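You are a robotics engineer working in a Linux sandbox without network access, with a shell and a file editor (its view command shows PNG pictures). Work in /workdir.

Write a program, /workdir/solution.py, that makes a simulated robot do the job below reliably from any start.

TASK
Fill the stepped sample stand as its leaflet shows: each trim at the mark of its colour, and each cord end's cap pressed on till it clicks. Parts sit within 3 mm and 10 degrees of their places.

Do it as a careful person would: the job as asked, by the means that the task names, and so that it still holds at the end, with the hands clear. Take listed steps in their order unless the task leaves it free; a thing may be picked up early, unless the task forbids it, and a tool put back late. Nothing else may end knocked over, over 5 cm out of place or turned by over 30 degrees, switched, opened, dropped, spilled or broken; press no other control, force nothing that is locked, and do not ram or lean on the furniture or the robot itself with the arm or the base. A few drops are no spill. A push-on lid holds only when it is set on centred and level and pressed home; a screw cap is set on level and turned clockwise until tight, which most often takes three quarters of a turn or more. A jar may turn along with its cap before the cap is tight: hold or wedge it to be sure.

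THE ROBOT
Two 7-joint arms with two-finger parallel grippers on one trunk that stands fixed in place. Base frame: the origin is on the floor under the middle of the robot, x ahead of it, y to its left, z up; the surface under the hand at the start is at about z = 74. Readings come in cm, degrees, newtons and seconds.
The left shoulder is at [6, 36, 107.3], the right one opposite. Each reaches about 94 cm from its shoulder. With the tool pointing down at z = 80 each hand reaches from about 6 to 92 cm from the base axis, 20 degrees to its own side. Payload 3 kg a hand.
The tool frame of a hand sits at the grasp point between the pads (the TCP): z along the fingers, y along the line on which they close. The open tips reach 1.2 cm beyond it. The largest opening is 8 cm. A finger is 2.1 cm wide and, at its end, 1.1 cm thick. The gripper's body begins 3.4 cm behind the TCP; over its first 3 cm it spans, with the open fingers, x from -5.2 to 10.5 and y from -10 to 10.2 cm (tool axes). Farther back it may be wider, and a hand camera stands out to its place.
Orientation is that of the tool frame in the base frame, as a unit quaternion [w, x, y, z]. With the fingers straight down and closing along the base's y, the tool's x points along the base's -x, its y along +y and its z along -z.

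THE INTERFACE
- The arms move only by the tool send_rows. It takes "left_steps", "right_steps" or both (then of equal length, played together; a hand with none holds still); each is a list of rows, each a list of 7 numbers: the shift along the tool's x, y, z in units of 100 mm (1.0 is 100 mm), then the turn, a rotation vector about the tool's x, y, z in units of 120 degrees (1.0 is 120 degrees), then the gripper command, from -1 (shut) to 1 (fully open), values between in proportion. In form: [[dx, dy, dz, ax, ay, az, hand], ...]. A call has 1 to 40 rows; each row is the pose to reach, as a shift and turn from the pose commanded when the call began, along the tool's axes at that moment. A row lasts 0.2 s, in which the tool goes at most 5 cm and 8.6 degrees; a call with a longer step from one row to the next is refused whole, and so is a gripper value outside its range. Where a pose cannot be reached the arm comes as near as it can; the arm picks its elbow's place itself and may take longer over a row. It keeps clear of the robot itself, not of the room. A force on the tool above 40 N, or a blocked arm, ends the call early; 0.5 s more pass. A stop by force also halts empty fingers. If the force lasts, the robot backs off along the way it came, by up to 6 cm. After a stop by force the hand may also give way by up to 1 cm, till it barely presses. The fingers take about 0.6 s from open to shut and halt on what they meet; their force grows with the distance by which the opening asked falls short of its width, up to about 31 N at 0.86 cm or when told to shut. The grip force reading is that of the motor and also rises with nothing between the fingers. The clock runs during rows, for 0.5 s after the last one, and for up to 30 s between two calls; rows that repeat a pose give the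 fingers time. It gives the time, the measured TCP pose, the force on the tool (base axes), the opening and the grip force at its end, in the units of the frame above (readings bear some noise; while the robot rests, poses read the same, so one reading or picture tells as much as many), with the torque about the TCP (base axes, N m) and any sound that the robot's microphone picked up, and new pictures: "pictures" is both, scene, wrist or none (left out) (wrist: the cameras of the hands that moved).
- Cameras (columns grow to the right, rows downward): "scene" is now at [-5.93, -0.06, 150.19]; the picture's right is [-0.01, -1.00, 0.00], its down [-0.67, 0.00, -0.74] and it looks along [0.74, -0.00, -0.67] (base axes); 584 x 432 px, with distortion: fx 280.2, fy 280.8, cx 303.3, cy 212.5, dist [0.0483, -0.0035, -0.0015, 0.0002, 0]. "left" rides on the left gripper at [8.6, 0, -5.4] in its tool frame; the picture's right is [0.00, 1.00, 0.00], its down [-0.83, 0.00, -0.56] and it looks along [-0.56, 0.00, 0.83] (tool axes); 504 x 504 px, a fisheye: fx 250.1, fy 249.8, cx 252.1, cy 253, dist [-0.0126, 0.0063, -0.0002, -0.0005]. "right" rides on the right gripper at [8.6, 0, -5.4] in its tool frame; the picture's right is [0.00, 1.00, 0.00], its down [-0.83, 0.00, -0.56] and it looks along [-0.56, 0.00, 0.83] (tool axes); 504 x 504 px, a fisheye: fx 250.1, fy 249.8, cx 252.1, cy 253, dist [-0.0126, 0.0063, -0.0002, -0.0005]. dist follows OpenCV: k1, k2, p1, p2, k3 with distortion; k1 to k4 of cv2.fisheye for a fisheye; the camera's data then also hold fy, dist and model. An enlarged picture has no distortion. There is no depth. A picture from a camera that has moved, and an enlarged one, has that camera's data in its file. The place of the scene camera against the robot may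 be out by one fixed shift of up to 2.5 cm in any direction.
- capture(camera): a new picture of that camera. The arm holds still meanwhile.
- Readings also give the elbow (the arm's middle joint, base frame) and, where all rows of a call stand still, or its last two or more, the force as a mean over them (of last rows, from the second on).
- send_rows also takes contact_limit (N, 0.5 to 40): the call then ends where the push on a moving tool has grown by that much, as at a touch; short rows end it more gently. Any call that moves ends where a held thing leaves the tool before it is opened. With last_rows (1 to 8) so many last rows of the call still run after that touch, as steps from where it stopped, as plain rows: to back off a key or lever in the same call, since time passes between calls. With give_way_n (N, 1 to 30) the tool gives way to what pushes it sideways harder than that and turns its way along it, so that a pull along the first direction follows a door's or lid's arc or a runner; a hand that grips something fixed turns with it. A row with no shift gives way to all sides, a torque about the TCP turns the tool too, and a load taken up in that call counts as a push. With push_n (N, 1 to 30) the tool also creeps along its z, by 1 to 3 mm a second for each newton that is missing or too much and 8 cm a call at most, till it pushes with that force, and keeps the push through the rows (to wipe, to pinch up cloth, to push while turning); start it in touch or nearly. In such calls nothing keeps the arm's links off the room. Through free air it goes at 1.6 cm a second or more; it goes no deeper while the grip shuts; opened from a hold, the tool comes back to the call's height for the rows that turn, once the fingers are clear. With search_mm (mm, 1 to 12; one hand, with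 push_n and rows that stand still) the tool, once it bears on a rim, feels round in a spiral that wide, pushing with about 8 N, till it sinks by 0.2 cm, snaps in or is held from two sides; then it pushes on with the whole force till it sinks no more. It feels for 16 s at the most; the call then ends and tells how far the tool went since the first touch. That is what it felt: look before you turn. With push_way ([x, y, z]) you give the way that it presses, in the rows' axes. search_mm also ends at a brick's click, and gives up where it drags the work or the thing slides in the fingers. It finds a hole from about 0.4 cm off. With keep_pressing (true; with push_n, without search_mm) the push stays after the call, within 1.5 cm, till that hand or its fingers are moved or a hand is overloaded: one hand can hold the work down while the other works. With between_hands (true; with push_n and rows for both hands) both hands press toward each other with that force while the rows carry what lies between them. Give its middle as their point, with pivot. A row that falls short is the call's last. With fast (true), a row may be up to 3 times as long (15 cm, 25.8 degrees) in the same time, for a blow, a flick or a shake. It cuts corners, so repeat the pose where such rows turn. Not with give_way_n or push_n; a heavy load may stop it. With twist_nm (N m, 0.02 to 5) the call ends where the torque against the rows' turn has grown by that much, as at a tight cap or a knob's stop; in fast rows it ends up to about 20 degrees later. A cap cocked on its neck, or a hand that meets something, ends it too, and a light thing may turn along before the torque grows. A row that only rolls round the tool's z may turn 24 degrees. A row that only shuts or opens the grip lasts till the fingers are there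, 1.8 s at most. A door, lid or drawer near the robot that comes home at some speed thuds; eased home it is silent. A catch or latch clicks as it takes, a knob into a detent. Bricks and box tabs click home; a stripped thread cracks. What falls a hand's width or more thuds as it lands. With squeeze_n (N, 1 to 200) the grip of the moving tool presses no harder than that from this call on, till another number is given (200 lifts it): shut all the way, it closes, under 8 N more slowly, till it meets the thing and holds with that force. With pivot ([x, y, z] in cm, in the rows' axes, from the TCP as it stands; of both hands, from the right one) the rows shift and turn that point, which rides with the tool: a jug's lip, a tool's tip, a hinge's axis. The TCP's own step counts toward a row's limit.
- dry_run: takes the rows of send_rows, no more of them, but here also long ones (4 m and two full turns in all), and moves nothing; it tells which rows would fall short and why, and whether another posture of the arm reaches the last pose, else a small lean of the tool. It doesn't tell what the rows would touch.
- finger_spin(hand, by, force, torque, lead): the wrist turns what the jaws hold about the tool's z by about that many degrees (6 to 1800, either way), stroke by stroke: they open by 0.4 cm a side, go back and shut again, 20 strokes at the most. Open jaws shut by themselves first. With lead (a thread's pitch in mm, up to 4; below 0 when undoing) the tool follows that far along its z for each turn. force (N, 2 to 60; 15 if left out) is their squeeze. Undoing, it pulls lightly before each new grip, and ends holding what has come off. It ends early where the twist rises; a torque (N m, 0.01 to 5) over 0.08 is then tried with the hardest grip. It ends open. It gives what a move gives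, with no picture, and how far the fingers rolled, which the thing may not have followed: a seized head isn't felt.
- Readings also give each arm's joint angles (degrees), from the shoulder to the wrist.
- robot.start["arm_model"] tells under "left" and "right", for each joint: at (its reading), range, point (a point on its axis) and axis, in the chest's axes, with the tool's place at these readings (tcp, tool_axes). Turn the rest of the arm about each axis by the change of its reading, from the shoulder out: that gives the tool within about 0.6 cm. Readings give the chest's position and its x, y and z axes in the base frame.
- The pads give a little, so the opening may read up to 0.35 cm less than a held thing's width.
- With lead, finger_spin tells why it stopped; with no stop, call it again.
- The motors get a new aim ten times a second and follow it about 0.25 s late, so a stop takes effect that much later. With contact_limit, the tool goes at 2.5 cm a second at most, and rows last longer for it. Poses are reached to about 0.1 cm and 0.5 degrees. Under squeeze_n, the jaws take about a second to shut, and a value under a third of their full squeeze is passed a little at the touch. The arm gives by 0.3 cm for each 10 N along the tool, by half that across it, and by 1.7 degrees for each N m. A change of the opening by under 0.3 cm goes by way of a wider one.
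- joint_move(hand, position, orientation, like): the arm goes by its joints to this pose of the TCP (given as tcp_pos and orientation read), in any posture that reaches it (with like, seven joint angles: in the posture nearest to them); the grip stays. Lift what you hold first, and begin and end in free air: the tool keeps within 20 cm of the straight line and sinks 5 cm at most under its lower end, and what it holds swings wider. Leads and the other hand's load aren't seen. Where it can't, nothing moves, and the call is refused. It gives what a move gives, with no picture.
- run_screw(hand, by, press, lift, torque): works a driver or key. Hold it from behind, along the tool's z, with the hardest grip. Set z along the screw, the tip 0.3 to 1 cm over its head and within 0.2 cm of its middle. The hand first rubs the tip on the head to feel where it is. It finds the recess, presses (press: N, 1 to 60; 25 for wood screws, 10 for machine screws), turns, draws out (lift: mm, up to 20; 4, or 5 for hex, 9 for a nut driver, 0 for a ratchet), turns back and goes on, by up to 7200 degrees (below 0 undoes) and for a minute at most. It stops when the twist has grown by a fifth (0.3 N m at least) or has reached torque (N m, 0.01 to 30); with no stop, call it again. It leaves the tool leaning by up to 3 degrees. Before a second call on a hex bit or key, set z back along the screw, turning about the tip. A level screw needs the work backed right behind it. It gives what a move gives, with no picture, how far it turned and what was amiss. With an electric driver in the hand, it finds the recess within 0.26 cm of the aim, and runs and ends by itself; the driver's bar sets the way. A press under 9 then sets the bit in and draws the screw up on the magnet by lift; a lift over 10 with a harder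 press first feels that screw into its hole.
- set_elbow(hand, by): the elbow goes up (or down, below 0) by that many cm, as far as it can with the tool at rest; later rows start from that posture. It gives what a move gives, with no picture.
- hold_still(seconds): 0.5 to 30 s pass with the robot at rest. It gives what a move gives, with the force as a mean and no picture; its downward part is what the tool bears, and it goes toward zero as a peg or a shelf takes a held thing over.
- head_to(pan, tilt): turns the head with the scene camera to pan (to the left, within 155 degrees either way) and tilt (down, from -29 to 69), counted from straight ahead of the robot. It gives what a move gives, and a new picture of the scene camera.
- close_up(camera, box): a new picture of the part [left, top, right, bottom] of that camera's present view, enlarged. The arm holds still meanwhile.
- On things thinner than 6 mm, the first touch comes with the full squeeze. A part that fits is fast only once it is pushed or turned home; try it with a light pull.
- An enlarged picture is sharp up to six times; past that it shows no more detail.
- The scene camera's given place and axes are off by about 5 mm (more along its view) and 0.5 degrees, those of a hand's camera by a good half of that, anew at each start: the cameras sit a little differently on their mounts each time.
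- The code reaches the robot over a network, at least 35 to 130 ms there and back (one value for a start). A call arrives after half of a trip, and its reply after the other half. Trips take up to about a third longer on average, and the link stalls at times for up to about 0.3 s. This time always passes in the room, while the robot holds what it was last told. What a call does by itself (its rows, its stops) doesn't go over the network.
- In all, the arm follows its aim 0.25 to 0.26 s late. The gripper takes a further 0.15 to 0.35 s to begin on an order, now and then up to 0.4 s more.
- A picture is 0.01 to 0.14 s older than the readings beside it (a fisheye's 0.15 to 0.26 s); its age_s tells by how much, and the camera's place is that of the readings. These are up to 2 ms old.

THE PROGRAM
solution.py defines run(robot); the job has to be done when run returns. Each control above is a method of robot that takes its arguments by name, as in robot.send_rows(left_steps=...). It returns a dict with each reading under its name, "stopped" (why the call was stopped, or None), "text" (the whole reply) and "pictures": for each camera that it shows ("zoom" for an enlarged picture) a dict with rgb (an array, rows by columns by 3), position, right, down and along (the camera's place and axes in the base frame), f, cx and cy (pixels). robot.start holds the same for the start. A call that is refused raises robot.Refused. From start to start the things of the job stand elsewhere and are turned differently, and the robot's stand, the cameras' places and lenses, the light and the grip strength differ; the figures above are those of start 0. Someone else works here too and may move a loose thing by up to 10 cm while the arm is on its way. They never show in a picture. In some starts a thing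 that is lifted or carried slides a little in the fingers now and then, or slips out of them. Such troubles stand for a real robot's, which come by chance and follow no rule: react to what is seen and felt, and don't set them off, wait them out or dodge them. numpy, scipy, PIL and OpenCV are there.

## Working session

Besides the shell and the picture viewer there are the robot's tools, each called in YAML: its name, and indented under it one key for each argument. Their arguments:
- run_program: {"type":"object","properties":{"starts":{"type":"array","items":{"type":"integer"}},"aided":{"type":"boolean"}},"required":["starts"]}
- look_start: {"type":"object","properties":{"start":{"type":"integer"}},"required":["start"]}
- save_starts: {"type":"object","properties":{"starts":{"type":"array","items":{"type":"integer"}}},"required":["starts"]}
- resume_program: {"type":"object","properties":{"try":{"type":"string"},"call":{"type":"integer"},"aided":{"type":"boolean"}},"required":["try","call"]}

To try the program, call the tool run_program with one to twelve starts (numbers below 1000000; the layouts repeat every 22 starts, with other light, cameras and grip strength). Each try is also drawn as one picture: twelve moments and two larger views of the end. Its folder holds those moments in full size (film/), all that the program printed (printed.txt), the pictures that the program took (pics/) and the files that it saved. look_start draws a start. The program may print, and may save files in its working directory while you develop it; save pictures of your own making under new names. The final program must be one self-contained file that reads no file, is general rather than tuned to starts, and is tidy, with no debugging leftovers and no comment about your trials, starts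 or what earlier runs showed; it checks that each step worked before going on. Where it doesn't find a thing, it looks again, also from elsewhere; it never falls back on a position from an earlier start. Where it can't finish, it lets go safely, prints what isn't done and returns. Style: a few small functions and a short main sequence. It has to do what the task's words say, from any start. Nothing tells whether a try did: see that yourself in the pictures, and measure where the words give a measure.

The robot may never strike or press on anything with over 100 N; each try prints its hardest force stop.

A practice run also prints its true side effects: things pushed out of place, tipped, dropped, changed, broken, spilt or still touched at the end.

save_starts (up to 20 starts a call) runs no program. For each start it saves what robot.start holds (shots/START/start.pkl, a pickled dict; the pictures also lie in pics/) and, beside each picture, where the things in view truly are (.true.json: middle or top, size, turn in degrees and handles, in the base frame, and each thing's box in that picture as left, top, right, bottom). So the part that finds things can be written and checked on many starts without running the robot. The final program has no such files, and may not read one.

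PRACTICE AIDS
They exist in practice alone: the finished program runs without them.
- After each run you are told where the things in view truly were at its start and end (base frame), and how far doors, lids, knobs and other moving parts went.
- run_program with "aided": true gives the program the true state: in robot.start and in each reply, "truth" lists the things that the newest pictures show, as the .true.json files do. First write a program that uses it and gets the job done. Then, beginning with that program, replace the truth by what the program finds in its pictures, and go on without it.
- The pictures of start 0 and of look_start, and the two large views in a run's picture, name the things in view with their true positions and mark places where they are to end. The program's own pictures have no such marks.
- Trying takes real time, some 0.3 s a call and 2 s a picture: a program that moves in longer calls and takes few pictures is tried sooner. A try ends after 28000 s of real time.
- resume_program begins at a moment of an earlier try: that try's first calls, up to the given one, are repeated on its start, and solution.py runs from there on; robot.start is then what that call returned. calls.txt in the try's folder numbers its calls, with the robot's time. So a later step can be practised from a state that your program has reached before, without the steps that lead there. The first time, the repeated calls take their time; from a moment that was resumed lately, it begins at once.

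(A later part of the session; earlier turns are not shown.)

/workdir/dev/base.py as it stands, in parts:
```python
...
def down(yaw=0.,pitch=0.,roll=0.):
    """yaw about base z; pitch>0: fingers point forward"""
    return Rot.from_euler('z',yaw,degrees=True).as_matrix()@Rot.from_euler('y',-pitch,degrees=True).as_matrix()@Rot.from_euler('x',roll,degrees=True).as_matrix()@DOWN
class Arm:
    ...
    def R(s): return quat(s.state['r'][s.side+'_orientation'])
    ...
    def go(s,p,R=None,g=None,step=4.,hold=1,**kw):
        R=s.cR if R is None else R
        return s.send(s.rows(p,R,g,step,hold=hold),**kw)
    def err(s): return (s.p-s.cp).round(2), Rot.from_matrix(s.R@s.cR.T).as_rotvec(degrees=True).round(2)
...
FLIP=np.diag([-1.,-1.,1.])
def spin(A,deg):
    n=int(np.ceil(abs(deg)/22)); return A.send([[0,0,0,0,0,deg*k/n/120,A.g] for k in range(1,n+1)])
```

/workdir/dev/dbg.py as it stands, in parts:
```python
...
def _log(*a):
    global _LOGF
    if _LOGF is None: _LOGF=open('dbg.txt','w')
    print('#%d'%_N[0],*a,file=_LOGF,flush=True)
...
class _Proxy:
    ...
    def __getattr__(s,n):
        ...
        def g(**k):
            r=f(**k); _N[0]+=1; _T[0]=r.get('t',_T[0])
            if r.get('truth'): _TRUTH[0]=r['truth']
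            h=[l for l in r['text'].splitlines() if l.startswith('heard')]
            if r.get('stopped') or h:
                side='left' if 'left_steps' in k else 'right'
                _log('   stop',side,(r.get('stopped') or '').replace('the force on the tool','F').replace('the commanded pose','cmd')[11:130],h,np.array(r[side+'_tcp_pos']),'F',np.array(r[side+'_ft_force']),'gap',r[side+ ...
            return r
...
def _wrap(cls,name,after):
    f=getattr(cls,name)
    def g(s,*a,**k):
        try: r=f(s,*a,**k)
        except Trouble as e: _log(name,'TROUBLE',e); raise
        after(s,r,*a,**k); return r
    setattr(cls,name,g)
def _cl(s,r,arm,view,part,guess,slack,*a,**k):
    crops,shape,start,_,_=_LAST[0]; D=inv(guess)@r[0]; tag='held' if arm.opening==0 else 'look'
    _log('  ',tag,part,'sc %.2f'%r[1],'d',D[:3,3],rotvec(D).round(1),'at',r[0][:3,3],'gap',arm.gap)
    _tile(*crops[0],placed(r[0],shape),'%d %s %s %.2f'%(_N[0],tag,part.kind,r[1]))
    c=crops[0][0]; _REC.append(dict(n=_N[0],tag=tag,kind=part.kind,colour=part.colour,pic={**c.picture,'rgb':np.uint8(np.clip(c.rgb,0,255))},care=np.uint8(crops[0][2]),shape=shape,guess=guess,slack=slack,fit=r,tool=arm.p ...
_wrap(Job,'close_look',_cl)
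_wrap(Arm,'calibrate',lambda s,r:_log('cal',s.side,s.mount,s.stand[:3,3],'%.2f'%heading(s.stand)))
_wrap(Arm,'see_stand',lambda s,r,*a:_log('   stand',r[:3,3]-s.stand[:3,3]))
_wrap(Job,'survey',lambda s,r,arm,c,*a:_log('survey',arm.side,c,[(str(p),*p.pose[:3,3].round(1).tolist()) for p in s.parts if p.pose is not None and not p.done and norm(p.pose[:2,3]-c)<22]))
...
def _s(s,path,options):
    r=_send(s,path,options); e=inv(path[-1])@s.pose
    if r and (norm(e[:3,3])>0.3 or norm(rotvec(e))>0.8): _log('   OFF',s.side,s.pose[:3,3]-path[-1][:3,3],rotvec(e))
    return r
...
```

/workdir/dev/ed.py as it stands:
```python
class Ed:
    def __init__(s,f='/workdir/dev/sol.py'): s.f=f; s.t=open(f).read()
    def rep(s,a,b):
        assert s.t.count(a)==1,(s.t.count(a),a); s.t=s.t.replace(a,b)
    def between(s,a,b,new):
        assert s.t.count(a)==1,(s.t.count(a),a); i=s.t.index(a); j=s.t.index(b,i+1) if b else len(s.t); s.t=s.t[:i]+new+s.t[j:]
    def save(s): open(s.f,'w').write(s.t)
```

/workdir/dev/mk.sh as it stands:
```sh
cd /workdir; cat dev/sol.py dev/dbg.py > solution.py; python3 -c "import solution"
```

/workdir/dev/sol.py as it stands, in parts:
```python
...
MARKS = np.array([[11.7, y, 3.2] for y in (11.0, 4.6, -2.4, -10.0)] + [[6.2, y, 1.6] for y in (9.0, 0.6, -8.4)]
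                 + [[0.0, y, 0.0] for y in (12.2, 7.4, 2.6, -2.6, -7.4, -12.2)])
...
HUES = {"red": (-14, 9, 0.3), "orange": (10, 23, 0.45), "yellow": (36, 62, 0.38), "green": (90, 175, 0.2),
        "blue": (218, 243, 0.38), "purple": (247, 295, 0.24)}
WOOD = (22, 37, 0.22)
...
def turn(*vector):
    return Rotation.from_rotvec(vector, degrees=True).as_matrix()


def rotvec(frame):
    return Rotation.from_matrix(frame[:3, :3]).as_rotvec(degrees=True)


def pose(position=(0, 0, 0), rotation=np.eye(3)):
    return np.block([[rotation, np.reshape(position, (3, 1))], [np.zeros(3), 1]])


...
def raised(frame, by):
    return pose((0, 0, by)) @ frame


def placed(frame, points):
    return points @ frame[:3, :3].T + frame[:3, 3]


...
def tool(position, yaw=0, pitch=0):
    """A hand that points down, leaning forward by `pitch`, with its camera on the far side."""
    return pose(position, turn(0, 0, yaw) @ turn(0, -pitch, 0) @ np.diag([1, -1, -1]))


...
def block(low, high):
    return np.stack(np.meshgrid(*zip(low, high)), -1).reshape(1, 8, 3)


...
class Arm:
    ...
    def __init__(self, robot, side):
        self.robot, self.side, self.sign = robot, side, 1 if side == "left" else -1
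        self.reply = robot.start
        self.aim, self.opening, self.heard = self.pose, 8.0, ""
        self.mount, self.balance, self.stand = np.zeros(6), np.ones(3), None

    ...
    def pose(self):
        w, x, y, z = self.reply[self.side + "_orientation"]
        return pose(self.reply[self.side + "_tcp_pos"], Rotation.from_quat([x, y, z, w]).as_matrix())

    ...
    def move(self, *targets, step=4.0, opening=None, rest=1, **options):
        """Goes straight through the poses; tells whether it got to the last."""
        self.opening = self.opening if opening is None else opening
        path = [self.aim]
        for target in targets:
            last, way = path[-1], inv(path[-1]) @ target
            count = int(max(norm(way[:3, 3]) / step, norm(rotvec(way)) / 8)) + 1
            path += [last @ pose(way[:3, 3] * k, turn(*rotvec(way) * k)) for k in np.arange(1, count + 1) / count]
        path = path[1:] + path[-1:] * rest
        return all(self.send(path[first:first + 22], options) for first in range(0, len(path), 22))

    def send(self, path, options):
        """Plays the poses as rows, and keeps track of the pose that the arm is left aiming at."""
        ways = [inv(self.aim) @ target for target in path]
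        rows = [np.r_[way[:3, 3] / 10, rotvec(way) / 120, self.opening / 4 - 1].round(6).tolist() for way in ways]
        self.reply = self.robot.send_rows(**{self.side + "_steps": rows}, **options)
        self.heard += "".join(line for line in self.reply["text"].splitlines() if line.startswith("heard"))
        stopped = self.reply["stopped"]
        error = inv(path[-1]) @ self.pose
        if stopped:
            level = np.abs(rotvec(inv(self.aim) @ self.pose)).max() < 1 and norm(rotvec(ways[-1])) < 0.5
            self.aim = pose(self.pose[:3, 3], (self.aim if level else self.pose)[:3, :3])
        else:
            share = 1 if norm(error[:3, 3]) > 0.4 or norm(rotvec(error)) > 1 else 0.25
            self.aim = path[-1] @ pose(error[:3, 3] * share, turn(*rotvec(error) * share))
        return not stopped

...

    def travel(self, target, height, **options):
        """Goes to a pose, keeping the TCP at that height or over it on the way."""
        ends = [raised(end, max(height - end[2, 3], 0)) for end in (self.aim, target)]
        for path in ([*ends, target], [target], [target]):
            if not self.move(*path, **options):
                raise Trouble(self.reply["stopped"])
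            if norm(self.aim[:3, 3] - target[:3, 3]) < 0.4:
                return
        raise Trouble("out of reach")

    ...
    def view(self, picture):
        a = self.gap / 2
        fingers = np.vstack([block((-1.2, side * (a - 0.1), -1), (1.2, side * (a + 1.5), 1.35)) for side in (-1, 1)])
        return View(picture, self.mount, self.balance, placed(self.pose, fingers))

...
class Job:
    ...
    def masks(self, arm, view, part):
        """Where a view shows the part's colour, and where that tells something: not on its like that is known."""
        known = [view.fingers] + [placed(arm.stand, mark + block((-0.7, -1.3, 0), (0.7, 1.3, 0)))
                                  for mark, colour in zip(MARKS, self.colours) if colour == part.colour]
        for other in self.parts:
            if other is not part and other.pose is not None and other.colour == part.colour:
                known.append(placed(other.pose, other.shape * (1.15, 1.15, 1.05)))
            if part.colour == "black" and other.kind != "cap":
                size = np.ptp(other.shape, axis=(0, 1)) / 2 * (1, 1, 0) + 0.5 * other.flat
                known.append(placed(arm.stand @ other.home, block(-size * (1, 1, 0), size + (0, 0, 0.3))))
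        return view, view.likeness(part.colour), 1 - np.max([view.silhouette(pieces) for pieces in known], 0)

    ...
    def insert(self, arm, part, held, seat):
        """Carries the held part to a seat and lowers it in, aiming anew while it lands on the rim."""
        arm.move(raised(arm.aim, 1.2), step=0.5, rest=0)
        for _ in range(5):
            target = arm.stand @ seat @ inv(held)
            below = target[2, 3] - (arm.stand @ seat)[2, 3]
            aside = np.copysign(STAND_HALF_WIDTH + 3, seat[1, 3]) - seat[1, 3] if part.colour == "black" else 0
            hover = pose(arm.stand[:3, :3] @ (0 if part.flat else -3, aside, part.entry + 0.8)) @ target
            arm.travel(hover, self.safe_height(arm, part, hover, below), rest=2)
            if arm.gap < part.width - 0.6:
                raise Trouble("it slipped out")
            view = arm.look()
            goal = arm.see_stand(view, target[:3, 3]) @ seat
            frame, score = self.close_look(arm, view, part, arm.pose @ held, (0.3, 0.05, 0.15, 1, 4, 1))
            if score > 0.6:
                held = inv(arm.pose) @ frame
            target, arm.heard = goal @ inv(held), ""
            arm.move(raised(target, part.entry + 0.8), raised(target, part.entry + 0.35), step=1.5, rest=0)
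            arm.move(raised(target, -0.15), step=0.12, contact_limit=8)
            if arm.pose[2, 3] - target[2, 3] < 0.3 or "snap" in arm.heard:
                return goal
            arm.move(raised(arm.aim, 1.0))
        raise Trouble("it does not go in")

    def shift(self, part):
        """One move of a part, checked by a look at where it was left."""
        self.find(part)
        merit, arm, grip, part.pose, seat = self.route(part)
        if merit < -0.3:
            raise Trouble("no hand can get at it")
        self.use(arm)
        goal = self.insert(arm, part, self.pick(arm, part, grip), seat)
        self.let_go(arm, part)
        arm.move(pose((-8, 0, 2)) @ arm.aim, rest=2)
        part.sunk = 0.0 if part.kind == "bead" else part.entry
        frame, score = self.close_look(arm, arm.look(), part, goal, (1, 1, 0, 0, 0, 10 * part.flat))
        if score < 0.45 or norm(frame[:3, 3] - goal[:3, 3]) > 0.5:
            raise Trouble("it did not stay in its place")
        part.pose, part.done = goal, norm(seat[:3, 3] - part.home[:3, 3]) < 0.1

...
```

View /tmp/v.png

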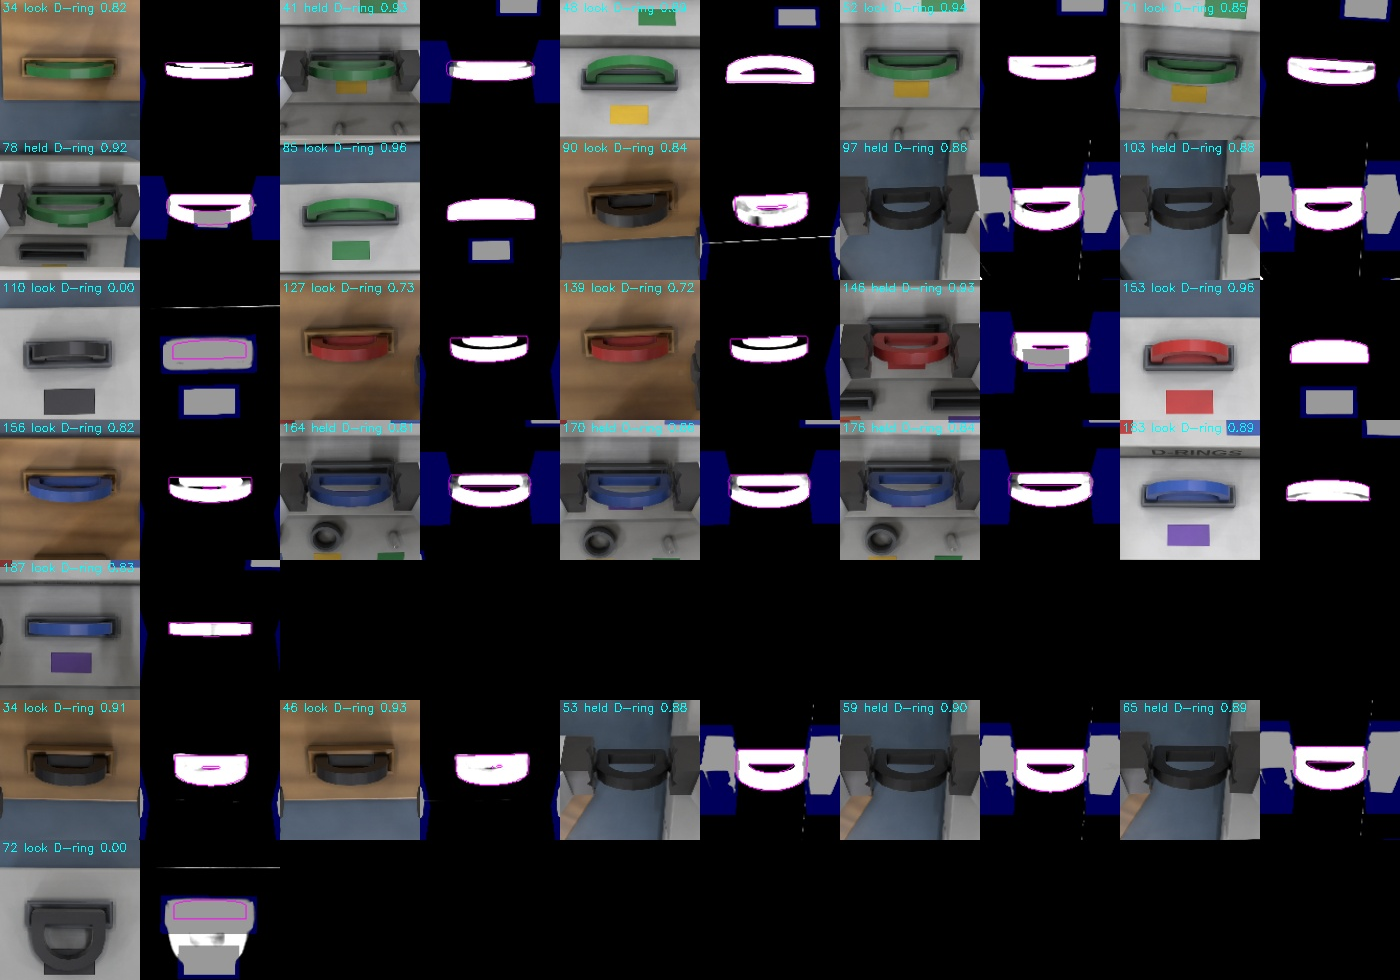

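```bash
cd /workdir && python3 - <<'E'
import sys; sys.path.insert(0,'dev')
from ed import Ed
e=Ed()
e.between('''        stopped = self.reply["stopped"]''','''    def travel(''','''        stopped, line = self.reply["stopped"], ways[-1][:3, 3]
        if stopped and "row's line" in stopped and norm(rotvec(ways[-1])) < 0.5:
            got = (inv(self.aim) @ self.pose)[:3, 3]
            self.aim, self.trust = self.aim @ pose(line * (got @ line) / (line @ line + 1e-9)), min(self.trust, 8)
        elif stopped:
            self.aim, self.trust = self.pose, 1
        elif options or norm(line) < 0.01:
            self.aim = path[-1]
        else:
            error = inv(path[-1]) @ self.pose
            self.trust = 1 if norm(error[:3, 3]) > 0.7 or norm(rotvec(error)) > 1.5 else min(self.trust + 1, 20)
            self.aim = path[-1] @ pose(error[:3, 3] / self.trust, turn(*rotvec(error) / self.trust))
        return not stopped

    def grip(self, opening):
        self.move(self.aim, opening=opening, rest=2)

''')
e.rep('''self.aim, self.opening, self.heard = self.pose, 8.0, ""''','''self.aim, self.trust, self.opening, self.heard = self.pose, 10, 8.0, ""''')
e.rep("(0.3, 0.05, 0.15, 1, 4, 1)","(0.3, 0.05, 0.03, 1, 4, 1)")
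e.rep("arm.move(raised(target, -0.15), step=0.12, contact_limit=8)","arm.move(raised(target, -0.5), step=0.12, contact_limit=7, rest=0)")
e.rep("arm.move(pose((-8, 0, 2)) @ arm.aim, rest=2)","arm.move(tool(goal[:3, 3] + (-12, 0, 7), 0, 30), rest=2)")
e.rep("range(0, len(path), 22)","range(0, len(path), size)")
e.rep("path[first:first + 22]","path[first:first + size]")
e.rep("        path = path[1:] + path[-1:] * rest\n","        path, size = path[1:] + path[-1:] * rest, 40 if options else 22\n")
e.rep('''        known = [view.fingers] + [placed(arm.stand, mark + block((-0.7, -1.3, 0), (0.7, 1.3, 0)))
                                  for mark, colour in zip(MARKS, self.colours) if colour == part.colour]
''','''        known = [placed(arm.stand, mark + block((-0.7, -1.3, 0), (0.7, 1.3, 0)))
                 for mark, colour in zip(MARKS, self.colours) if colour == part.colour]
        known += [view.fingers] * (part.colour == "black")
''')
e.rep('''"blue": (218, 243, 0.38)''','''"blue": (220, 243, 0.3)''')
e.save()
d=Ed('dev/dbg.py')
d.between("    c=crops[0][0]; _REC","_wrap(Job,'close_look'","""    c=crops[0][0]; z=_ZOOM[0]; tr=min(_TRUTH[0],key=lambda t:norm(t['centre']-placed(r[0],np.array([0,0,part.shape[...,2].max()/2])))) if _TRUTH[0] else None
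    if tr: _log('     true',np.array(tr['centre'])-placed(r[0],np.array([0,0,part.shape[...,2].max()/2])),'tilt',tr['tilt'],'yaw',tr['yaw']+90)
    _REC.append(dict(n=_N[0],tag=tag,kind=part.kind,colour=part.colour,pic={**z.picture,'rgb':cv2.imencode('.png',z.picture['rgb'])[1]},mount=arm.mount,balance=arm.balance,gap=arm.gap,shape=shape,guess=guess,slack=slack,fit=r,tool=arm.pose,stand=arm.stand,local=_LOCAL[0],truth=tr,side=arm.side,
       others=[(p.kind,p.colour,p.pose) for p in s.parts if p is not part],index=s.parts.index(part),colours=s.colours,sunk=part.sunk))
_ZOOM=[None]; _LOCAL=[None]
_wrap(Arm,'zoom',lambda s,r,*a:_ZOOM.__setitem__(0,r))
""")
d.rep("lambda s,r,*a:_log('   stand',r[:3,3]-s.stand[:3,3])","lambda s,r,*a:(_log('   stand',r[:3,3]-s.stand[:3,3]),_LOCAL.__setitem__(0,r))")
d.rep("    if r and (norm(e[:3,3])>0.3 or norm(rotvec(e))>0.8)","    if options: _log('   guard',r,s.pose[:3,3]-path[-1][:3,3])\n    elif r and (norm(e[:3,3])>0.45 or norm(rotvec(e))>0.8)")
d.rep("[11:130]",".replace('changed by as much as was asked; cmd now lies on the row\\'s line, as far along as the tool got','limit')[11:130]")
d.save()
E
sh dev/mk.sh
```

```text
(no output)
```

run_program:
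  starts: [0,1,2,3,5,7]
  aided: true

```text
start 0: the program ran to its end; ended at 546 s after 391 calls; force stops 0; side effects: none; picture: runs/012_start0/film.png
truly, at the start (base frame, cm): d-ring middle [67.8, 25.7, 76.2], turned -69.0 degrees; d-ring middle [74.7, 36.5, 76.3], turned -69.0 degrees; d-ring middle [82.3, 31.3, 76.4], turned -69.0 degrees; d-ring middle [65.0, 32.8, 76.6], turned -69.0 degrees; strap slider middle [77.5, 29.4, 76.3], turned -69.0 degrees; strap slider middle [69.9, 34.6, 76.3], turned -69.0 degrees; strap slider middle [79.6, 38.4, 76.3], turned -69.0 degrees; cord end bell middle [80.9, -34.7, 76.2], turned -106.0 degrees; cord end bell middle [83.7, -24.7, 76.2], turned -106.0 degrees; cord end bell middle [82.3, -29.7, 76.2], turned -106.0 degrees; cord bead middle [67.4, -11.2, 75.1], turned -85.0 degrees; cord bead middle [67.9, -3.3, 75.1], turned -69.0 degrees; cord bead middle [64.3, 1.5, 75.1], turned -128.0 degrees; cord end cap middle [76.2, -27.9, 75.8], turned -106.0 degrees; cord end cap middle [74.7, -32.9, 75.8], turned -106.0 degrees; cord end cap middle [77.6, -22.9, 75.8], turned -106.0 degrees
truly, at the end (base frame, cm): d-ring middle [88.7, 12.8, 80.1], turned -91.0 degrees; d-ring middle [88.7, 6.4, 80.2], turned -90.0 degrees; d-ring middle [88.7, -0.6, 80.3], turned -90.0 degrees; d-ring middle [88.7, -8.1, 80.5], turned -90.0 degrees; strap slider middle [83.2, 10.9, 78.6], turned -90.0 degrees; strap slider middle [83.2, 2.4, 78.6], turned -90.0 degrees; strap slider middle [83.2, -6.6, 78.6], turned -90.0 degrees; cord end bell middle [76.8, 14.0, 77.1], turned -113.0 degrees; cord end bell middle [83.8, -24.7, 76.2], turned -106.0 degrees; cord end bell middle [82.3, -29.7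, 76.2], turned -106.0 degrees; cord bead middle [67.4, -11.2, 75.1], turned -85.0 degrees; cord bead middle [67.9, -3.3, 75.1], turned -69.0 degrees; cord bead middle [64.3, 1.5, 75.1], turned -128.0 degrees; cord end cap middle [76.2, -27.9, 75.8], turned -106.0 degrees; cord end cap middle [74.7, -32.9, 75.8], turned -106.0 degrees; cord end cap middle [77.6, -22.9, 75.8], turned -106.0 degrees
red bell: it does not go in
red bell: the fingers did not get round it
red bell: it did not stay in its place
abort

start 1: the program ran to its end; ended at 457 s after 311 calls; force stops 0; side effects: none; picture: runs/012_start1/film.png
truly, at the start (base frame, cm): d-ring middle [67.9, 31.9, 76.2], turned -103.0 degrees; d-ring middle [79.8, 36.9, 76.3], turned -103.0 degrees; d-ring middle [83.1, 28.3, 76.4], turned -103.0 degrees; d-ring middle [69.7, 39.3, 76.6], turned -103.0 degrees; strap slider middle [78.1, 29.5, 76.3], turned -103.0 degrees; strap slider middle [74.8, 38.1, 76.3], turned -103.0 degrees; strap slider middle [84.9, 35.7, 76.3], turned -103.0 degrees; cord end bell middle [77.6, -31.5, 76.2], turned -83.0 degrees; cord end bell middle [76.3, -21.2, 76.2], turned -83.0 degrees; cord end bell middle [76.9, -26.4, 76.2], turned -83.0 degrees; cord bead middle [62.3, 5.5, 75.1], turned -104.0 degrees; cord bead middle [65.0, 12.2, 75.1], turned -71.0 degrees; cord bead middle [66.9, -4.5, 75.1], turned -93.0 degrees; cord end cap middle [70.6, -27.2, 75.8], turned -83.0 degrees; cord end cap middle [71.2, -32.3, 75.8], turned -83.0 degrees; cord end cap middle [69.9, -22.0, 75.8], turned -83.0 degrees
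truly, at the end (base frame, cm): d-ring middle [88.7, 12.8, 80.1], turned -91.0 degrees; d-ring middle [88.7, 6.4, 80.2], turned -90.0 degrees; d-ring middle [88.7, -0.6, 80.3], turned -90.0 degrees; d-ring middle [88.7, -8.2, 80.5], turned -90.0 degrees; strap slider middle [83.2, 10.7, 78.6], turned -90.0 degrees; strap slider middle [83.2, 2.4, 78.6], turned -91.0 degrees; strap slider middle [83.2, -6.6, 78.6], turned -90.0 degrees; cord end bell middle [77.6, -31.4, 76.2], turned -83.0 degrees; cord end bell middle [74.9, 8.1, 76.6], turned -81.0 degrees; cord end bell middle [76.9, -26.2, 76.2], turned -83.0 degrees; cord bead middle [62.3, 5.5, 75.1], turned -104.0 degrees; cord bead middle [65.0, 12.2, 75.1], turned -71.0 degrees; cord bead middle [66.9, -4.5, 75.1], turned -93.0 degrees; cord end cap middle [70.5, -27.1, 75.8], turned -82.0 degrees; cord end cap middle [71.2, -32.2, 75.8], turned -82.0 degrees; cord end cap middle [69.9, -21.9, 75.8], turned -82.0 degrees
blue bell: it does not go in
blue bell: the fingers did not get round it
blue bell: the fingers did not get round it
abort

start 2: the program ran to its end; ended at 187 s after 125 calls; force stops 0; side effects: none; picture: runs/012_start2/film.png
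truly, at the start (base frame, cm): d-ring middle [60.3, 24.5, 76.2], turned -87.0 degrees; d-ring middle [70.3, 32.6, 76.3], turned -87.0 degrees; d-ring middle [75.8, 25.3, 76.4], turned -87.0 degrees; d-ring middle [59.9, 32.1, 76.6], turned -87.0 degrees; strap slider middle [70.6, 25.0, 76.3], turned -87.0 degrees; strap slider middle [65.1, 32.4, 76.3], turned -87.0 degrees; strap slider middle [75.5, 32.9, 76.3], turned -87.0 degrees; cord end bell middle [71.2, -30.5, 76.2], turned -108.0 degrees; cord end bell middle [74.4, -20.6, 76.2], turned -108.0 degrees; cord end bell middle [72.8, -25.6, 76.2], turned -108.0 degrees; cord bead middle [62.2, -4.5, 75.1], turned -110.0 degrees; cord bead middle [65.4, 14.0, 75.1], turned -68.0 degrees; cord bead middle [65.0, 7.1, 75.1], turned -126.0 degrees; cord end cap middle [66.7, -23.6, 75.8], turned -108.0 degrees; cord end cap middle [65.1, -28.6, 75.8], turned -108.0 degrees; cord end cap middle [68.3, -18.7, 75.8], turned -108.0 degrees
truly, at the end (base frame, cm): d-ring middle [60.3, 24.5, 76.2], turned -87.0 degrees; d-ring middle [70.3, 32.6, 76.3], turned -87.0 degrees; d-ring middle [75.8, 25.3, 76.4], turned -87.0 degrees; d-ring middle [81.7, -6.6, 77.9], turned -90.0 degrees; strap slider middle [70.6, 25.0, 76.3], turned -87.0 degrees; strap slider middle [65.1, 32.4, 76.3], turned -87.0 degrees; strap slider middle [75.5, 32.9, 76.3], turned -87.0 degrees; cord end bell middle [71.2, -30.5, 76.2], turned -108.0 degrees; cord end bell middle [74.4, -20.6, 76.2], turned -108.0 degrees; cord end bell middle [72.8, -25.6, 76.2], turned -108.0 degrees; cord bead middle [62.2, -4.5, 75.1], turned -110.0 degrees; cord bead middle [65.4, 14.0, 75.1], turned -68.0 degrees; cord bead middle [65.0, 7.1,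 75.1], turned -126.0 degrees; cord end cap middle [66.7, -23.6, 75.8], turned -108.0 degrees; cord end cap middle [65.1, -28.6, 75.8], turned -108.0 degrees; cord end cap middle [68.3, -18.7, 75.8], turned -108.0 degrees
green D-ring: it does not go in
green D-ring: it is not to be seen
green D-ring: it is not to be seen
abort

start 3: the program ran to its end; ended at 226 s after 128 calls; force stops 0; side effects: none; picture: runs/012_start3/film.png
truly, at the start (base frame, cm): d-ring middle [69.3, 34.7, 76.2], turned -120.0 degrees; d-ring middle [82.1, 36.0, 76.3], turned -120.0 degrees; d-ring middle [82.7, 26.9, 76.4], turned -120.0 degrees; d-ring middle [73.1, 41.3, 76.6], turned -120.0 degrees; strap slider middle [78.2, 29.5, 76.3], turned -120.0 degrees; strap slider middle [77.6, 38.7, 76.3], turned -120.0 degrees; strap slider middle [86.6, 33.4, 76.3], turned -120.0 degrees; cord end bell middle [82.2, -36.1, 76.2], turned -113.0 degrees; cord end bell middle [86.3, -26.5, 76.2], turned -113.0 degrees; cord end bell middle [84.3, -31.3, 76.2], turned -113.0 degrees; cord bead middle [65.4, -5.3, 75.1], turned -78.0 degrees; cord bead middle [67.3, 15.7, 75.1], turned -115.0 degrees; cord bead middle [66.1, -0.7, 75.1], turned -65.0 degrees; cord end cap middle [78.4, -28.8, 75.8], turned -113.0 degrees; cord end cap middle [76.3, -33.6, 75.8], turned -113.0 degrees; cord end cap middle [80.4, -24.0, 75.8], turned -113.0 degrees
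truly, at the end (base frame, cm): d-ring middle [88.7, 12.5, 80.1], turned -90.0 degrees; d-ring middle [82.1, 36.0, 76.3], turned -120.0 degrees; d-ring middle [82.7, 26.9, 76.4], turned -120.0 degrees; d-ring middle [83.2, -6.9, 78.9], turned -90.0 degrees; strap slider middle [78.2, 29.5, 76.3], turned -120.0 degrees; strap slider middle [77.6, 38.7, 76.3], turned -120.0 degrees; strap slider middle [86.6, 33.4, 76.3], turned -120.0 degrees; cord end bell middle [82.2, -36.1, 76.2], turned -113.0 degrees; cord end bell middle [86.3, -26.5, 76.2], turned -113.0 degrees; cord end bell middle [84.3, -31.3, 76.2], turned -113.0 degrees; cord bead middle [65.4, -5.3, 75.1], turned -78.0 degrees; cord bead middle [67.3, 15.7, 75.1], turned -115.0 degrees; cord bead middle [66.1, -0.7, 75.1], turned -65.0 degrees; cord end cap middle [78.4, -28.8, 75.8], turned -113.0 degrees; cord end cap middle [76.3, -33.6, 75.8], turned -113.0 degrees; cord end cap middle [80.4, -24.0, 75.8], turned -113.0 degrees
green D-ring: the fingers did not get round it
green D-ring: the fingers did not get round it
green D-ring: the fingers did not get round it
abort

start 5: the program ran to its end; ended at 344 s after 234 calls; force stops 0; side effects: sample ring blue is still touched; picture: runs/012_start5/film.png
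truly, at the start (base frame, cm): d-ring middle [69.6, 28.2, 76.2], turned -107.0 degrees; d-ring middle [81.7, 32.5, 76.3], turned -107.0 degrees; d-ring middle [84.5, 23.8, 76.4], turned -107.0 degrees; d-ring middle [71.7, 35.5, 76.6], turned -107.0 degrees; strap slider middle [79.6, 25.3, 76.3], turned -107.0 degrees; strap slider middle [76.7, 34.0, 76.3], turned -107.0 degrees; strap slider middle [86.7, 31.1, 76.3], turned -107.0 degrees; cord end bell middle [71.6, -27.8, 76.2], turned -77.0 degrees; cord end bell middle [69.3, -17.7, 76.2], turned -77.0 degrees; cord end bell middle [70.4, -22.7, 76.2], turned -77.0 degrees; cord bead middle [70.6, -6.4, 75.1], turned -76.0 degrees; cord bead middle [70.3, 15.0, 75.1], turned -64.0 degrees; cord bead middle [69.5, 3.4, 75.1], turned -53.0 degrees; cord end cap middle [64.2, -24.2, 75.8], turned -77.0 degrees; cord end cap middle [65.4, -29.2, 75.8], turned -77.0 degrees; cord end cap middle [63.0, -19.1, 75.8], turned -77.0 degrees
truly, at the end (base frame, cm): d-ring middle [88.7, 12.9, 80.1], turned -90.0 degrees; d-ring middle [88.7, 6.5, 80.2], turned -90.0 degrees; d-ring middle [88.8, -0.5, 82.0], turned -90.0 degrees; d-ring middle [88.7, -8.1, 80.5], turned -90.0 degrees; strap slider middle [79.5, 25.2, 76.3], turned -106.0 degrees; strap slider middle [76.6, 33.9, 76.3], turned -106.0 degrees; strap slider middle [86.6, 31.0, 76.3], turned -106.0 degrees; cord end bell middle [71.6, -27.8, 76.2], turned -77.0 degrees; cord end bell middle [69.3, -17.7, 76.2], turned -77.0 degrees; cord end bell middle [70.4, -22.7, 76.2], turned -77.0 degrees; cord bead middle [70.6, -6.4, 75.1], turned -76.0 degrees; cord bead middle [70.3, 15.0, 75.1], turned -64.0 degrees; cord bead middle [69.5, 3.4, 75.1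], turned -53.0 degrees; cord end cap middle [64.2, -24.2, 75.8], turned -77.0 degrees; cord end cap middle [65.4, -29.2, 75.8], turned -77.0 degrees; cord end cap middle [63.0, -19.1, 75.8], turned -77.0 degrees
blue D-ring: the fingers did not get round it
blue D-ring: the fingers did not get round it
blue D-ring: the fingers did not get round it
abort

start 7: the program ran to its end; ended at 216 s after 123 calls; force stops 0; side effects: none; picture: runs/012_start7/film.png
truly, at the start (base frame, cm): d-ring middle [70.0, 23.6, 76.2], turned -73.0 degrees; d-ring middle [77.7, 33.9, 76.3], turned -73.0 degrees; d-ring middle [84.9, 28.1, 76.4], turned -73.0 degrees; d-ring middle [67.8, 30.9, 76.6], turned -73.0 degrees; strap slider middle [79.9, 26.6, 76.3], turned -73.0 degrees; strap slider middle [72.7, 32.4, 76.3], turned -73.0 degrees; strap slider middle [82.7, 35.4, 76.3], turned -73.0 degrees; cord end bell middle [85.0, -30.2, 76.2], turned -96.0 degrees; cord end bell middle [86.1, -19.8, 76.2], turned -96.0 degrees; cord end bell middle [85.5, -25.0, 76.2], turned -96.0 degrees; cord bead middle [67.7, -4.0, 75.1], turned -118.0 degrees; cord bead middle [68.6, 13.1, 75.1], turned -66.0 degrees; cord bead middle [70.5, 1.5, 75.1], turned -114.0 degrees; cord end cap middle [79.2, -24.3, 75.8], turned -96.0 degrees; cord end cap middle [78.6, -29.5, 75.8], turned -96.0 degrees; cord end cap middle [79.7, -19.1, 75.8], turned -96.0 degrees
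truly, at the end (base frame, cm): d-ring middle [70.0, 23.6, 76.2], turned -73.0 degrees; d-ring middle [77.7, 33.9, 76.3], turned -73.0 degrees; d-ring middle [84.9, 28.1, 76.4], turned -73.0 degrees; d-ring middle [83.2, -6.8, 78.9], turned -90.0 degrees; strap slider middle [79.9, 26.6, 76.3], turned -73.0 degrees; strap slider middle [72.7, 32.4, 76.3], turned -73.0 degrees; strap slider middle [82.7, 35.4, 76.3], turned -73.0 degrees; cord end bell middle [85.0, -30.2, 76.2], turned -96.0 degrees; cord end bell middle [86.1, -19.8, 76.2], turned -96.0 degrees; cord end bell middle [85.5, -25.0, 76.2], turned -96.0 degrees; cord bead middle [67.7, -4.0, 75.1], turned -118.0 degrees; cord bead middle [68.6, 13.1, 75.1], turned -66.0 degrees; cord bead middle [70.5, 1.5, 75.1], turned -114.0 degrees; cord end cap middle [79.2, -24.3, 75.8], turned -96.0 degrees; cord end cap middle [78.6, -29.5, 75.8], turned -96.0 degrees; cord end cap middle [79.7, -19.1, 75.8], turned -96.0 degrees
green D-ring: the fingers did not get round it
green D-ring: the fingers did not get round it
green D-ring: the fingers did not get round it
abort
```

```bash
cd /workdir/runs; f(){ grep -v -e survey -e "OFF" $1/dbg.txt | sed 's/row [0-9]* (.* hand): //; s/  */ /g' | cut -c1-150; }; f 012_start7 | sed -n 3,34p; echo; f 012_start2 | sed -n 3,24p; echo; f 012_start1 | grep -A22 "route blue bell" | head -24
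```

```text
#31 route green D-ring 0.85 left pitch 48 from [67.75 30.89 74.92] 17 to [ 8.2 -8.4 1.6] -0 t 54.4
#34 look green D-ring sc 0.87 d [-0.02 -0.02 0. ] [ 0. 0. -0.3] at [67.73 30.87 74.92] gap 6.19
#34 true [ 0.07 0.03 -0.02] tilt 0 yaw 17.0
#36 guard True [-0.03 -0.02 -0.01]
#37 grip 4.88 [67.52 30.8 77.24] F [ 0. -0.3 0.2]
#40 stand [-0.01 -0.02 0.04]
#41 held green D-ring sc 0.89 d [-0.11 -0.07 -0.02] [-0.4 2.7 -0.1] at [83.05 -6.68 78.6 ] gap 4.88
#41 true [0.08 0.07 0.1 ] tilt 1 yaw 0.0
#43 stop left F limit [] [82.86 -6.68 80. ] F [-1.4 -0.4 -0.7] gap 4.88
#43 guard False [-0.08 -0.05 1.01]
#46 stand [ 0.02 -0.04 0.04]
#47 held green D-ring sc 0.89 d [ 0.01 -0.03 -0.01] [-0.1 -0.1 -0.1] at [83.15 -6.66 78.62] gap 4.88
#47 true [0.05 0.06 0.08] tilt 3 yaw 0.0
#49 stop left F limit [] [82.87 -6.71 80.08] F [-0.6 -0.5 0.1] gap 4.88
#49 guard False [-0.08 -0.07 1.08]
#52 stand [ 0. -0.02 0. ]
#53 held green D-ring sc 0.89 d [ 0.01 -0. -0.01] [ 0. -0.1 0.1] at [83.14 -6.67 78.58] gap 4.88
#53 true [0.07 0.07 0.12] tilt 3 yaw 0.0
#55 stop left F limit [] [82.86 -6.68 79.49] F [-0.6 0.1 -0.5] gap 4.88
#55 guard False [-0.08 -0.07 0.51]
#55 in [82.86 -6.68 79.49] F [-0.6 0.1 -0.5] 
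#60 look green D-ring sc 0.84 d [-0.02 0. 0. ] [ 0. 0. -0.1] at [83.15 -6.68 77.12] gap 5.94
#60 true [0.05 0.08 0.08] tilt 0 yaw 0.0
#60 route green D-ring 0.93 right pitch 34 from [83.16 -6.68 77.12] -0 to [ 13.7 -10. 3.2] 0 t 96.7
#64 look green D-ring sc 0.91 d [-0.02 0.02 0. ] [0. 0. 0.3] at [83.15 -6.67 77.12] gap 6.22
#64 true [0.05 0.07 0.08] tilt 0 yaw 0.0
#66 guard True [ 0.03 -0.05 -0.15]
#67 grip 5.59 [83.39 -6.68 79.36] F [0.7 0. 0.4]
#69 shift TROUBLE the fingers did not get round it
#78 route green D-ring 0.85 right pitch 48 from [83.33 -6.56 77.12] 7 to [ 13.7 -10. 3.2] 0 t 130.8
#82 look green D-ring sc 0.83 d [-0.27 -0.1 0. ] [ 0. 0. -6.9] at [83.07 -6.7 77.12] gap 6.19
#82 true [ 0.13 -0. 0.08] tilt 0 yaw 0.0

#35 route green D-ring 0.87 left pitch 50 from [59.95 32.2 74.95] 3 to [ 8.2 -8.4 1.6] -0 t 65.5
#38 look green D-ring sc 0.88 d [-0.06 -0.09 0. ] [0. 0. 0.1] at [59.89 32.11 74.95] gap 6.18
#38 true [ 0.01 -0.01 -0.05] tilt 0 yaw 3.0
#40 guard True [ 0.04 -0.04 -0.02]
#41 grip 4.89 [59.7 32.1 77.26] F [ 0.2 0.5 -0.8]
#44 stand [-0.06 -0.03 -0.02]
#45 held green D-ring sc 0.86 d [-0.17 -0.03 -0.01] [-0.1 1.3 0.3] at [83.09 -6.68 78.63] gap 4.89
#45 true [-0.03 0.07 -0.33] tilt 1 yaw 1.0
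#47 stop left F limit [] [83.18 -6.58 79.89] F [-0.3 -0.3 0. ] gap 4.89
#47 guard False [0.04 0.03 0.95]
#50 stand [-0.06 -0.07 0.06]
#51 held green D-ring sc 0.87 d [-0.1 -0.03 0. ] [-0.1 3.1 0.2] at [83.25 -6.67 78.64] gap 4.89
#51 true [-0.04 0.07 -0.34] tilt 1 yaw 0.0
#53 stop left F limit [] [83.1 -6.65 80.5 ] F [ 0.2 0.4 -0.5] gap 4.89
#53 guard False [-0.02 -0.02 1.48]
#56 stand [-0.06 -0.07 0.03]
#57 held green D-ring sc 0.85 d [ 0.01 -0.01 -0.01] [-0.2 0.4 -0. ] at [83.28 -6.56 78.59] gap 4.89
#57 true [ 0.01 0.05 -0.39] tilt 2 yaw 0.0
#59 stop left F limit [] [83.07 -6.57 79.89] F [-0.2 -1. 0.2] gap 4.89
#59 guard False [-0.02 0.06 0.89]
#62 stand [-0.05 -0.09 0.03]
#63 held green D-ring sc 0.90 d [ 0.01 -0.01 -0.01] [0.3 2.1 0.2] at [83.37 -6.57 78.57] gap 4.89

#217 route blue bell 0.97 right pitch 24 from [ 76.24 -21.15 74.85] 7 to [2.28 7.4 0. ] 8 t 320.6
#220 look blue bell sc 0.91 d [-0.02 -0.03 0. ] [ 0. 0. -0.] at [ 76.22 -21.19 74.85] gap 3.44
#220 true [ 0.08 -0.01 0. ] tilt 0 yaw 7.0
#222 guard True [-0.23 0.26 0.04]
#223 grip 2.1 [ 76.47 -20.89 77.74] F [ 1.1 -0.6 1.5]
#226 stand [-0.07 -0.01 0.02]
#227 held blue bell sc 0.89 d [-0.16 0.17 -0.03] [-1.3 2.4 0.1] at [73.92 9.56 77.03] gap 2.1
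#227 true [0.12 0. 0.12] tilt 2 yaw 8.0
#229 stop right F limit [] [77.43 9.32 78.97] F [-0.1 -1.4 -0.1] gap 2.1
#229 guard False [-0.11 0.08 1.07]
#232 stand [-0.05 0.05 0.09]
#233 held blue bell sc 0.90 d [-0.04 0.05 -0.01] [-0.4 1. 0.1] at [74.19 9.43 76.97] gap 2.1
#233 true [ 0.09 -0.04 0.08] tilt 2 yaw 8.0
#235 stop right F limit [] [77.47 9.31 79. ] F [-0.9 -2.3 2.4] gap 2.1
#235 guard False [-0.09 0.08 1.01]
#238 stand [-0.04 0.01 0.05]
#239 held blue bell sc 0.90 d [-0.03 0. -0.02] [ 0.4 1. -0.2] at [74.11 9.32 76.93] gap 2.1
#239 true [ 0.16 -0.02 0.12] tilt 3 yaw 8.0
#241 stop right F limit [] [77.42 9.27 78.94] F [ 0.6 -0.8 -0.4] gap 2.1
#241 guard False [-0.13 0.07 0.96]
#244 stand [-0.05 0.02 0.04]
#245 held blue bell sc 0.90 d [-0.04 0.02 -0.03] [0. 0. 0.1] at [74.15 9.15 76.92] gap 2.1
#245 true [ 0.15 -0.04 0.13] tilt 4 yaw 8.0
--
```

```bash
cd /workdir/runs; for s in 0 1 5; do grep -E "guard|route" 012_start$s/dbg.txt | sed 's/  */ /g' | awk '/route/{printf "\n%s %s %s p%s:",$3,$4,substr($6,1,1),$8} /guard/{sub(/.*guard /,""); sub(/True/,"T"); sub(/False/,"F"); printf " %s",$0}' | cut -c1-200; echo; done
```

```text
green D-ring l p48: T [ 0.04 -0.01 0.06] T [-0.06 -0.07 0.45]
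green D-ring r p36: T [ 0.01 -0.01 0.01] F [0.03 0.09 0.62]
black D-ring l p28: T [ 0.19 -0.24 0.24] F [ 0.16 -0.19 1.16] F [ 0.03 -0.15 1.12] F [ 0.14 -0.13 1.09] T [-0.02 -0.01 0.39]
red D-ring l p38: T [ 0. -0.04 0.05] F [-0. -0.08 1.06] F [-0.02 -0.03 0.51]
blue D-ring l p36: T [-0.05 -0.11 0.05] F [-0.07 -0.03 0.54]
blue D-ring r p52: T [-0.15 0.16 0.17] F [-0.19 0.4 1.23] F [-0.05 0.06 0.53]
purple slider l p28: T [-0.11 -0.04 0.25] F [-0.14 -0.1 1.17] F [-0.26 -0.1 1.23] F [-0.06 -0.06 0.49]
orange slider l p28: T [-0.07 0.11 -0.09] F [ 0. -0.02 0.5 ]
yellow slider l p48: T [-0.09 -0.13 -0.04] F [-0.04 -0.02 0.56]
red bell r p38: T [0.17 0. 0.26] F [0.18 0.01 1.13] F [ 0.2 -0.04 1.07] F [0.12 0.05 1.08] F [0.01 0.01 1.06] F [0.06 0.07 1.08]
red bell l p24: T [ 0.22 -0.03 -0.07]
red bell l p24: T [ 0.17 -0.01 -0.04] F [0.18 0.1 0.87] F [0.11 0.03 0.89] F [ 0.03 -0. 0.77]
red bell l p24: T [-0.08 -0. -0.04] F [0.01 0.01 0.87] F [ 0.01 -0. 0.87] F [-0.01 -0.07 0.88] F [-0.1 0.02 0.74]


black D-ring l p28: T [-0.01 0.1 -0.05] F [-0.07 -0.02 0.57]
green D-ring l p50: T [-0.03 0.02 -0.09] F [-0.08 0.04 0.59]
green D-ring r p34: T [ 0.1 -0.08 0.24] F [ 0.06 -0.01 1.03] F [ 0. -0.01 0.54]
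red D-ring l p38: T [-0. -0.14 -0.11] F [ 0.01 -0.14 1.2 ] F [-0.04 -0.08 0.69]
blue D-ring l p38: T [ 0. -0.04 -0.04] F [-0.02 0.02 0.5 ]
blue D-ring r p52: T [-0.14 0.13 0.01] F [-0.06 0.06 0.61]
purple slider l p28: T [-0.24 -0.19 -0.13] F [-0.11 -0.06 1.1 ] F [-0.1 -0.07 0.41]
orange slider l p28: T [ 0.04 -0.03 0.03] F [-0.01 -0.02 0.55]
yellow slider l p48: T [-0.04 0.06 -0.17] F [-0.05 -0.03 1.13] F [-0. -0.01 0.68]
blue bell r p24: T [-0.23 0.26 0.04] F [-0.11 0.08 1.07] F [-0.09 0.08 1.01] F [-0.13 0.07 0.96] F [-0.06 0.12 0.99] F [-0.06 0.12 1.02]
blue bell l p24: T [ 0.03 -0.06 0.01]
blue bell l p24: F [-0.02 -0.14 0.33]
blue bell l p24: F [ 0.1 -0.12 0.37]


black D-ring l p26: T [ 0.02 -0.08 -0.05] F [0.01 0.06 0.58]
green D-ring l p48: T [-0. 0. 0.04] F [-0.04 -0.11 1.12] F [-0.07 -0.03 0.52]
green D-ring r p36: T [0.07 0.18 0.12] F [0.11 0.07 1.2 ] F [0.05 0.05 1.04] F [0.05 0.12 1.13] F [0.02 0.03 0.55]
red D-ring l p38: T [-0.06 0.03 0.27] T [-0.03 -0.02 0.51]
blue D-ring l p32: T [-0.1 0.12 0.18] F [-0.01 0.01 0.51]
blue D-ring r p52: T [ 0.26 0. -0.09]
blue D-ring r p52: T [ 0.15 -0.03 -0.09]
blue D-ring r p52: T [ 0.16 0.03 -0.08]
blue D-ring r p52: T [ 0.15 -0.18 0.01] F [0.18 0. 1.2 ] F [ 0. -0.03 1.12] F [-0.02 -0.01 1.13] F [ 0.11 -0.01 1.21] F [0.06 0.07 1.18]
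```

```bash
cd /workdir && cat > solution.py <<'E'
import sys; sys.path.insert(0,'/workdir/dev')
from base import *
def run(robot):
    st={'r':robot.start}; out=[]; rng=np.random.default_rng(1)
    L=Arm(robot,'left',st); R=Arm(robot,'right',st)
    L.go([55,40,100],down()); R.go([55,-40,100],down())
    for A,sg in ((R,-1),(L,1)):
        A.go([66,sg*20,93],down()); spin(A,sg*180)
        for k in range(14):
            p=np.array([rng.uniform(70,82),sg*(rng.uniform(20,35) if k%2 else rng.uniform(-3,12)),87.]); Q=down(rng.uniform(-20,20),rng.uniform(25,45))@FLIP
            E=[]
            def rec(): E.append(np.r_[A.err()[0],A.err()[1]])
            A.go(p,Q,hold=2); rec()
            A.go(p+[.1,-.1,-.5],Q,step=1.5,hold=0); rec()
            A.go(p+[.1,-.1,-1.0],Q,step=.12,hold=0,contact_limit=7); rec()
            A.go(p+[.1,-.1,-1.5],Q,step=.12,hold=0,contact_limit=7); rec()
            e=A.p-A.cp; c=A.cp.copy(); A.go(c-e,Q,hold=0); E.append(np.r_[A.p-c,0,0,0])
            A.go(A.cp+[0,0,-.5],Q,step=.12,hold=0,contact_limit=7); E.append(np.r_[A.p-c+[0,0,.5],0,0,0])
            A.go(A.cp,Q,hold=4); E.append(np.r_[A.p-c+[0,0,.5],0,0,0])
            out.append(E)
        A.go([60,sg*40,95])
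    np.save('err.npy',np.array(out))
E
```

```text
(no output)
```

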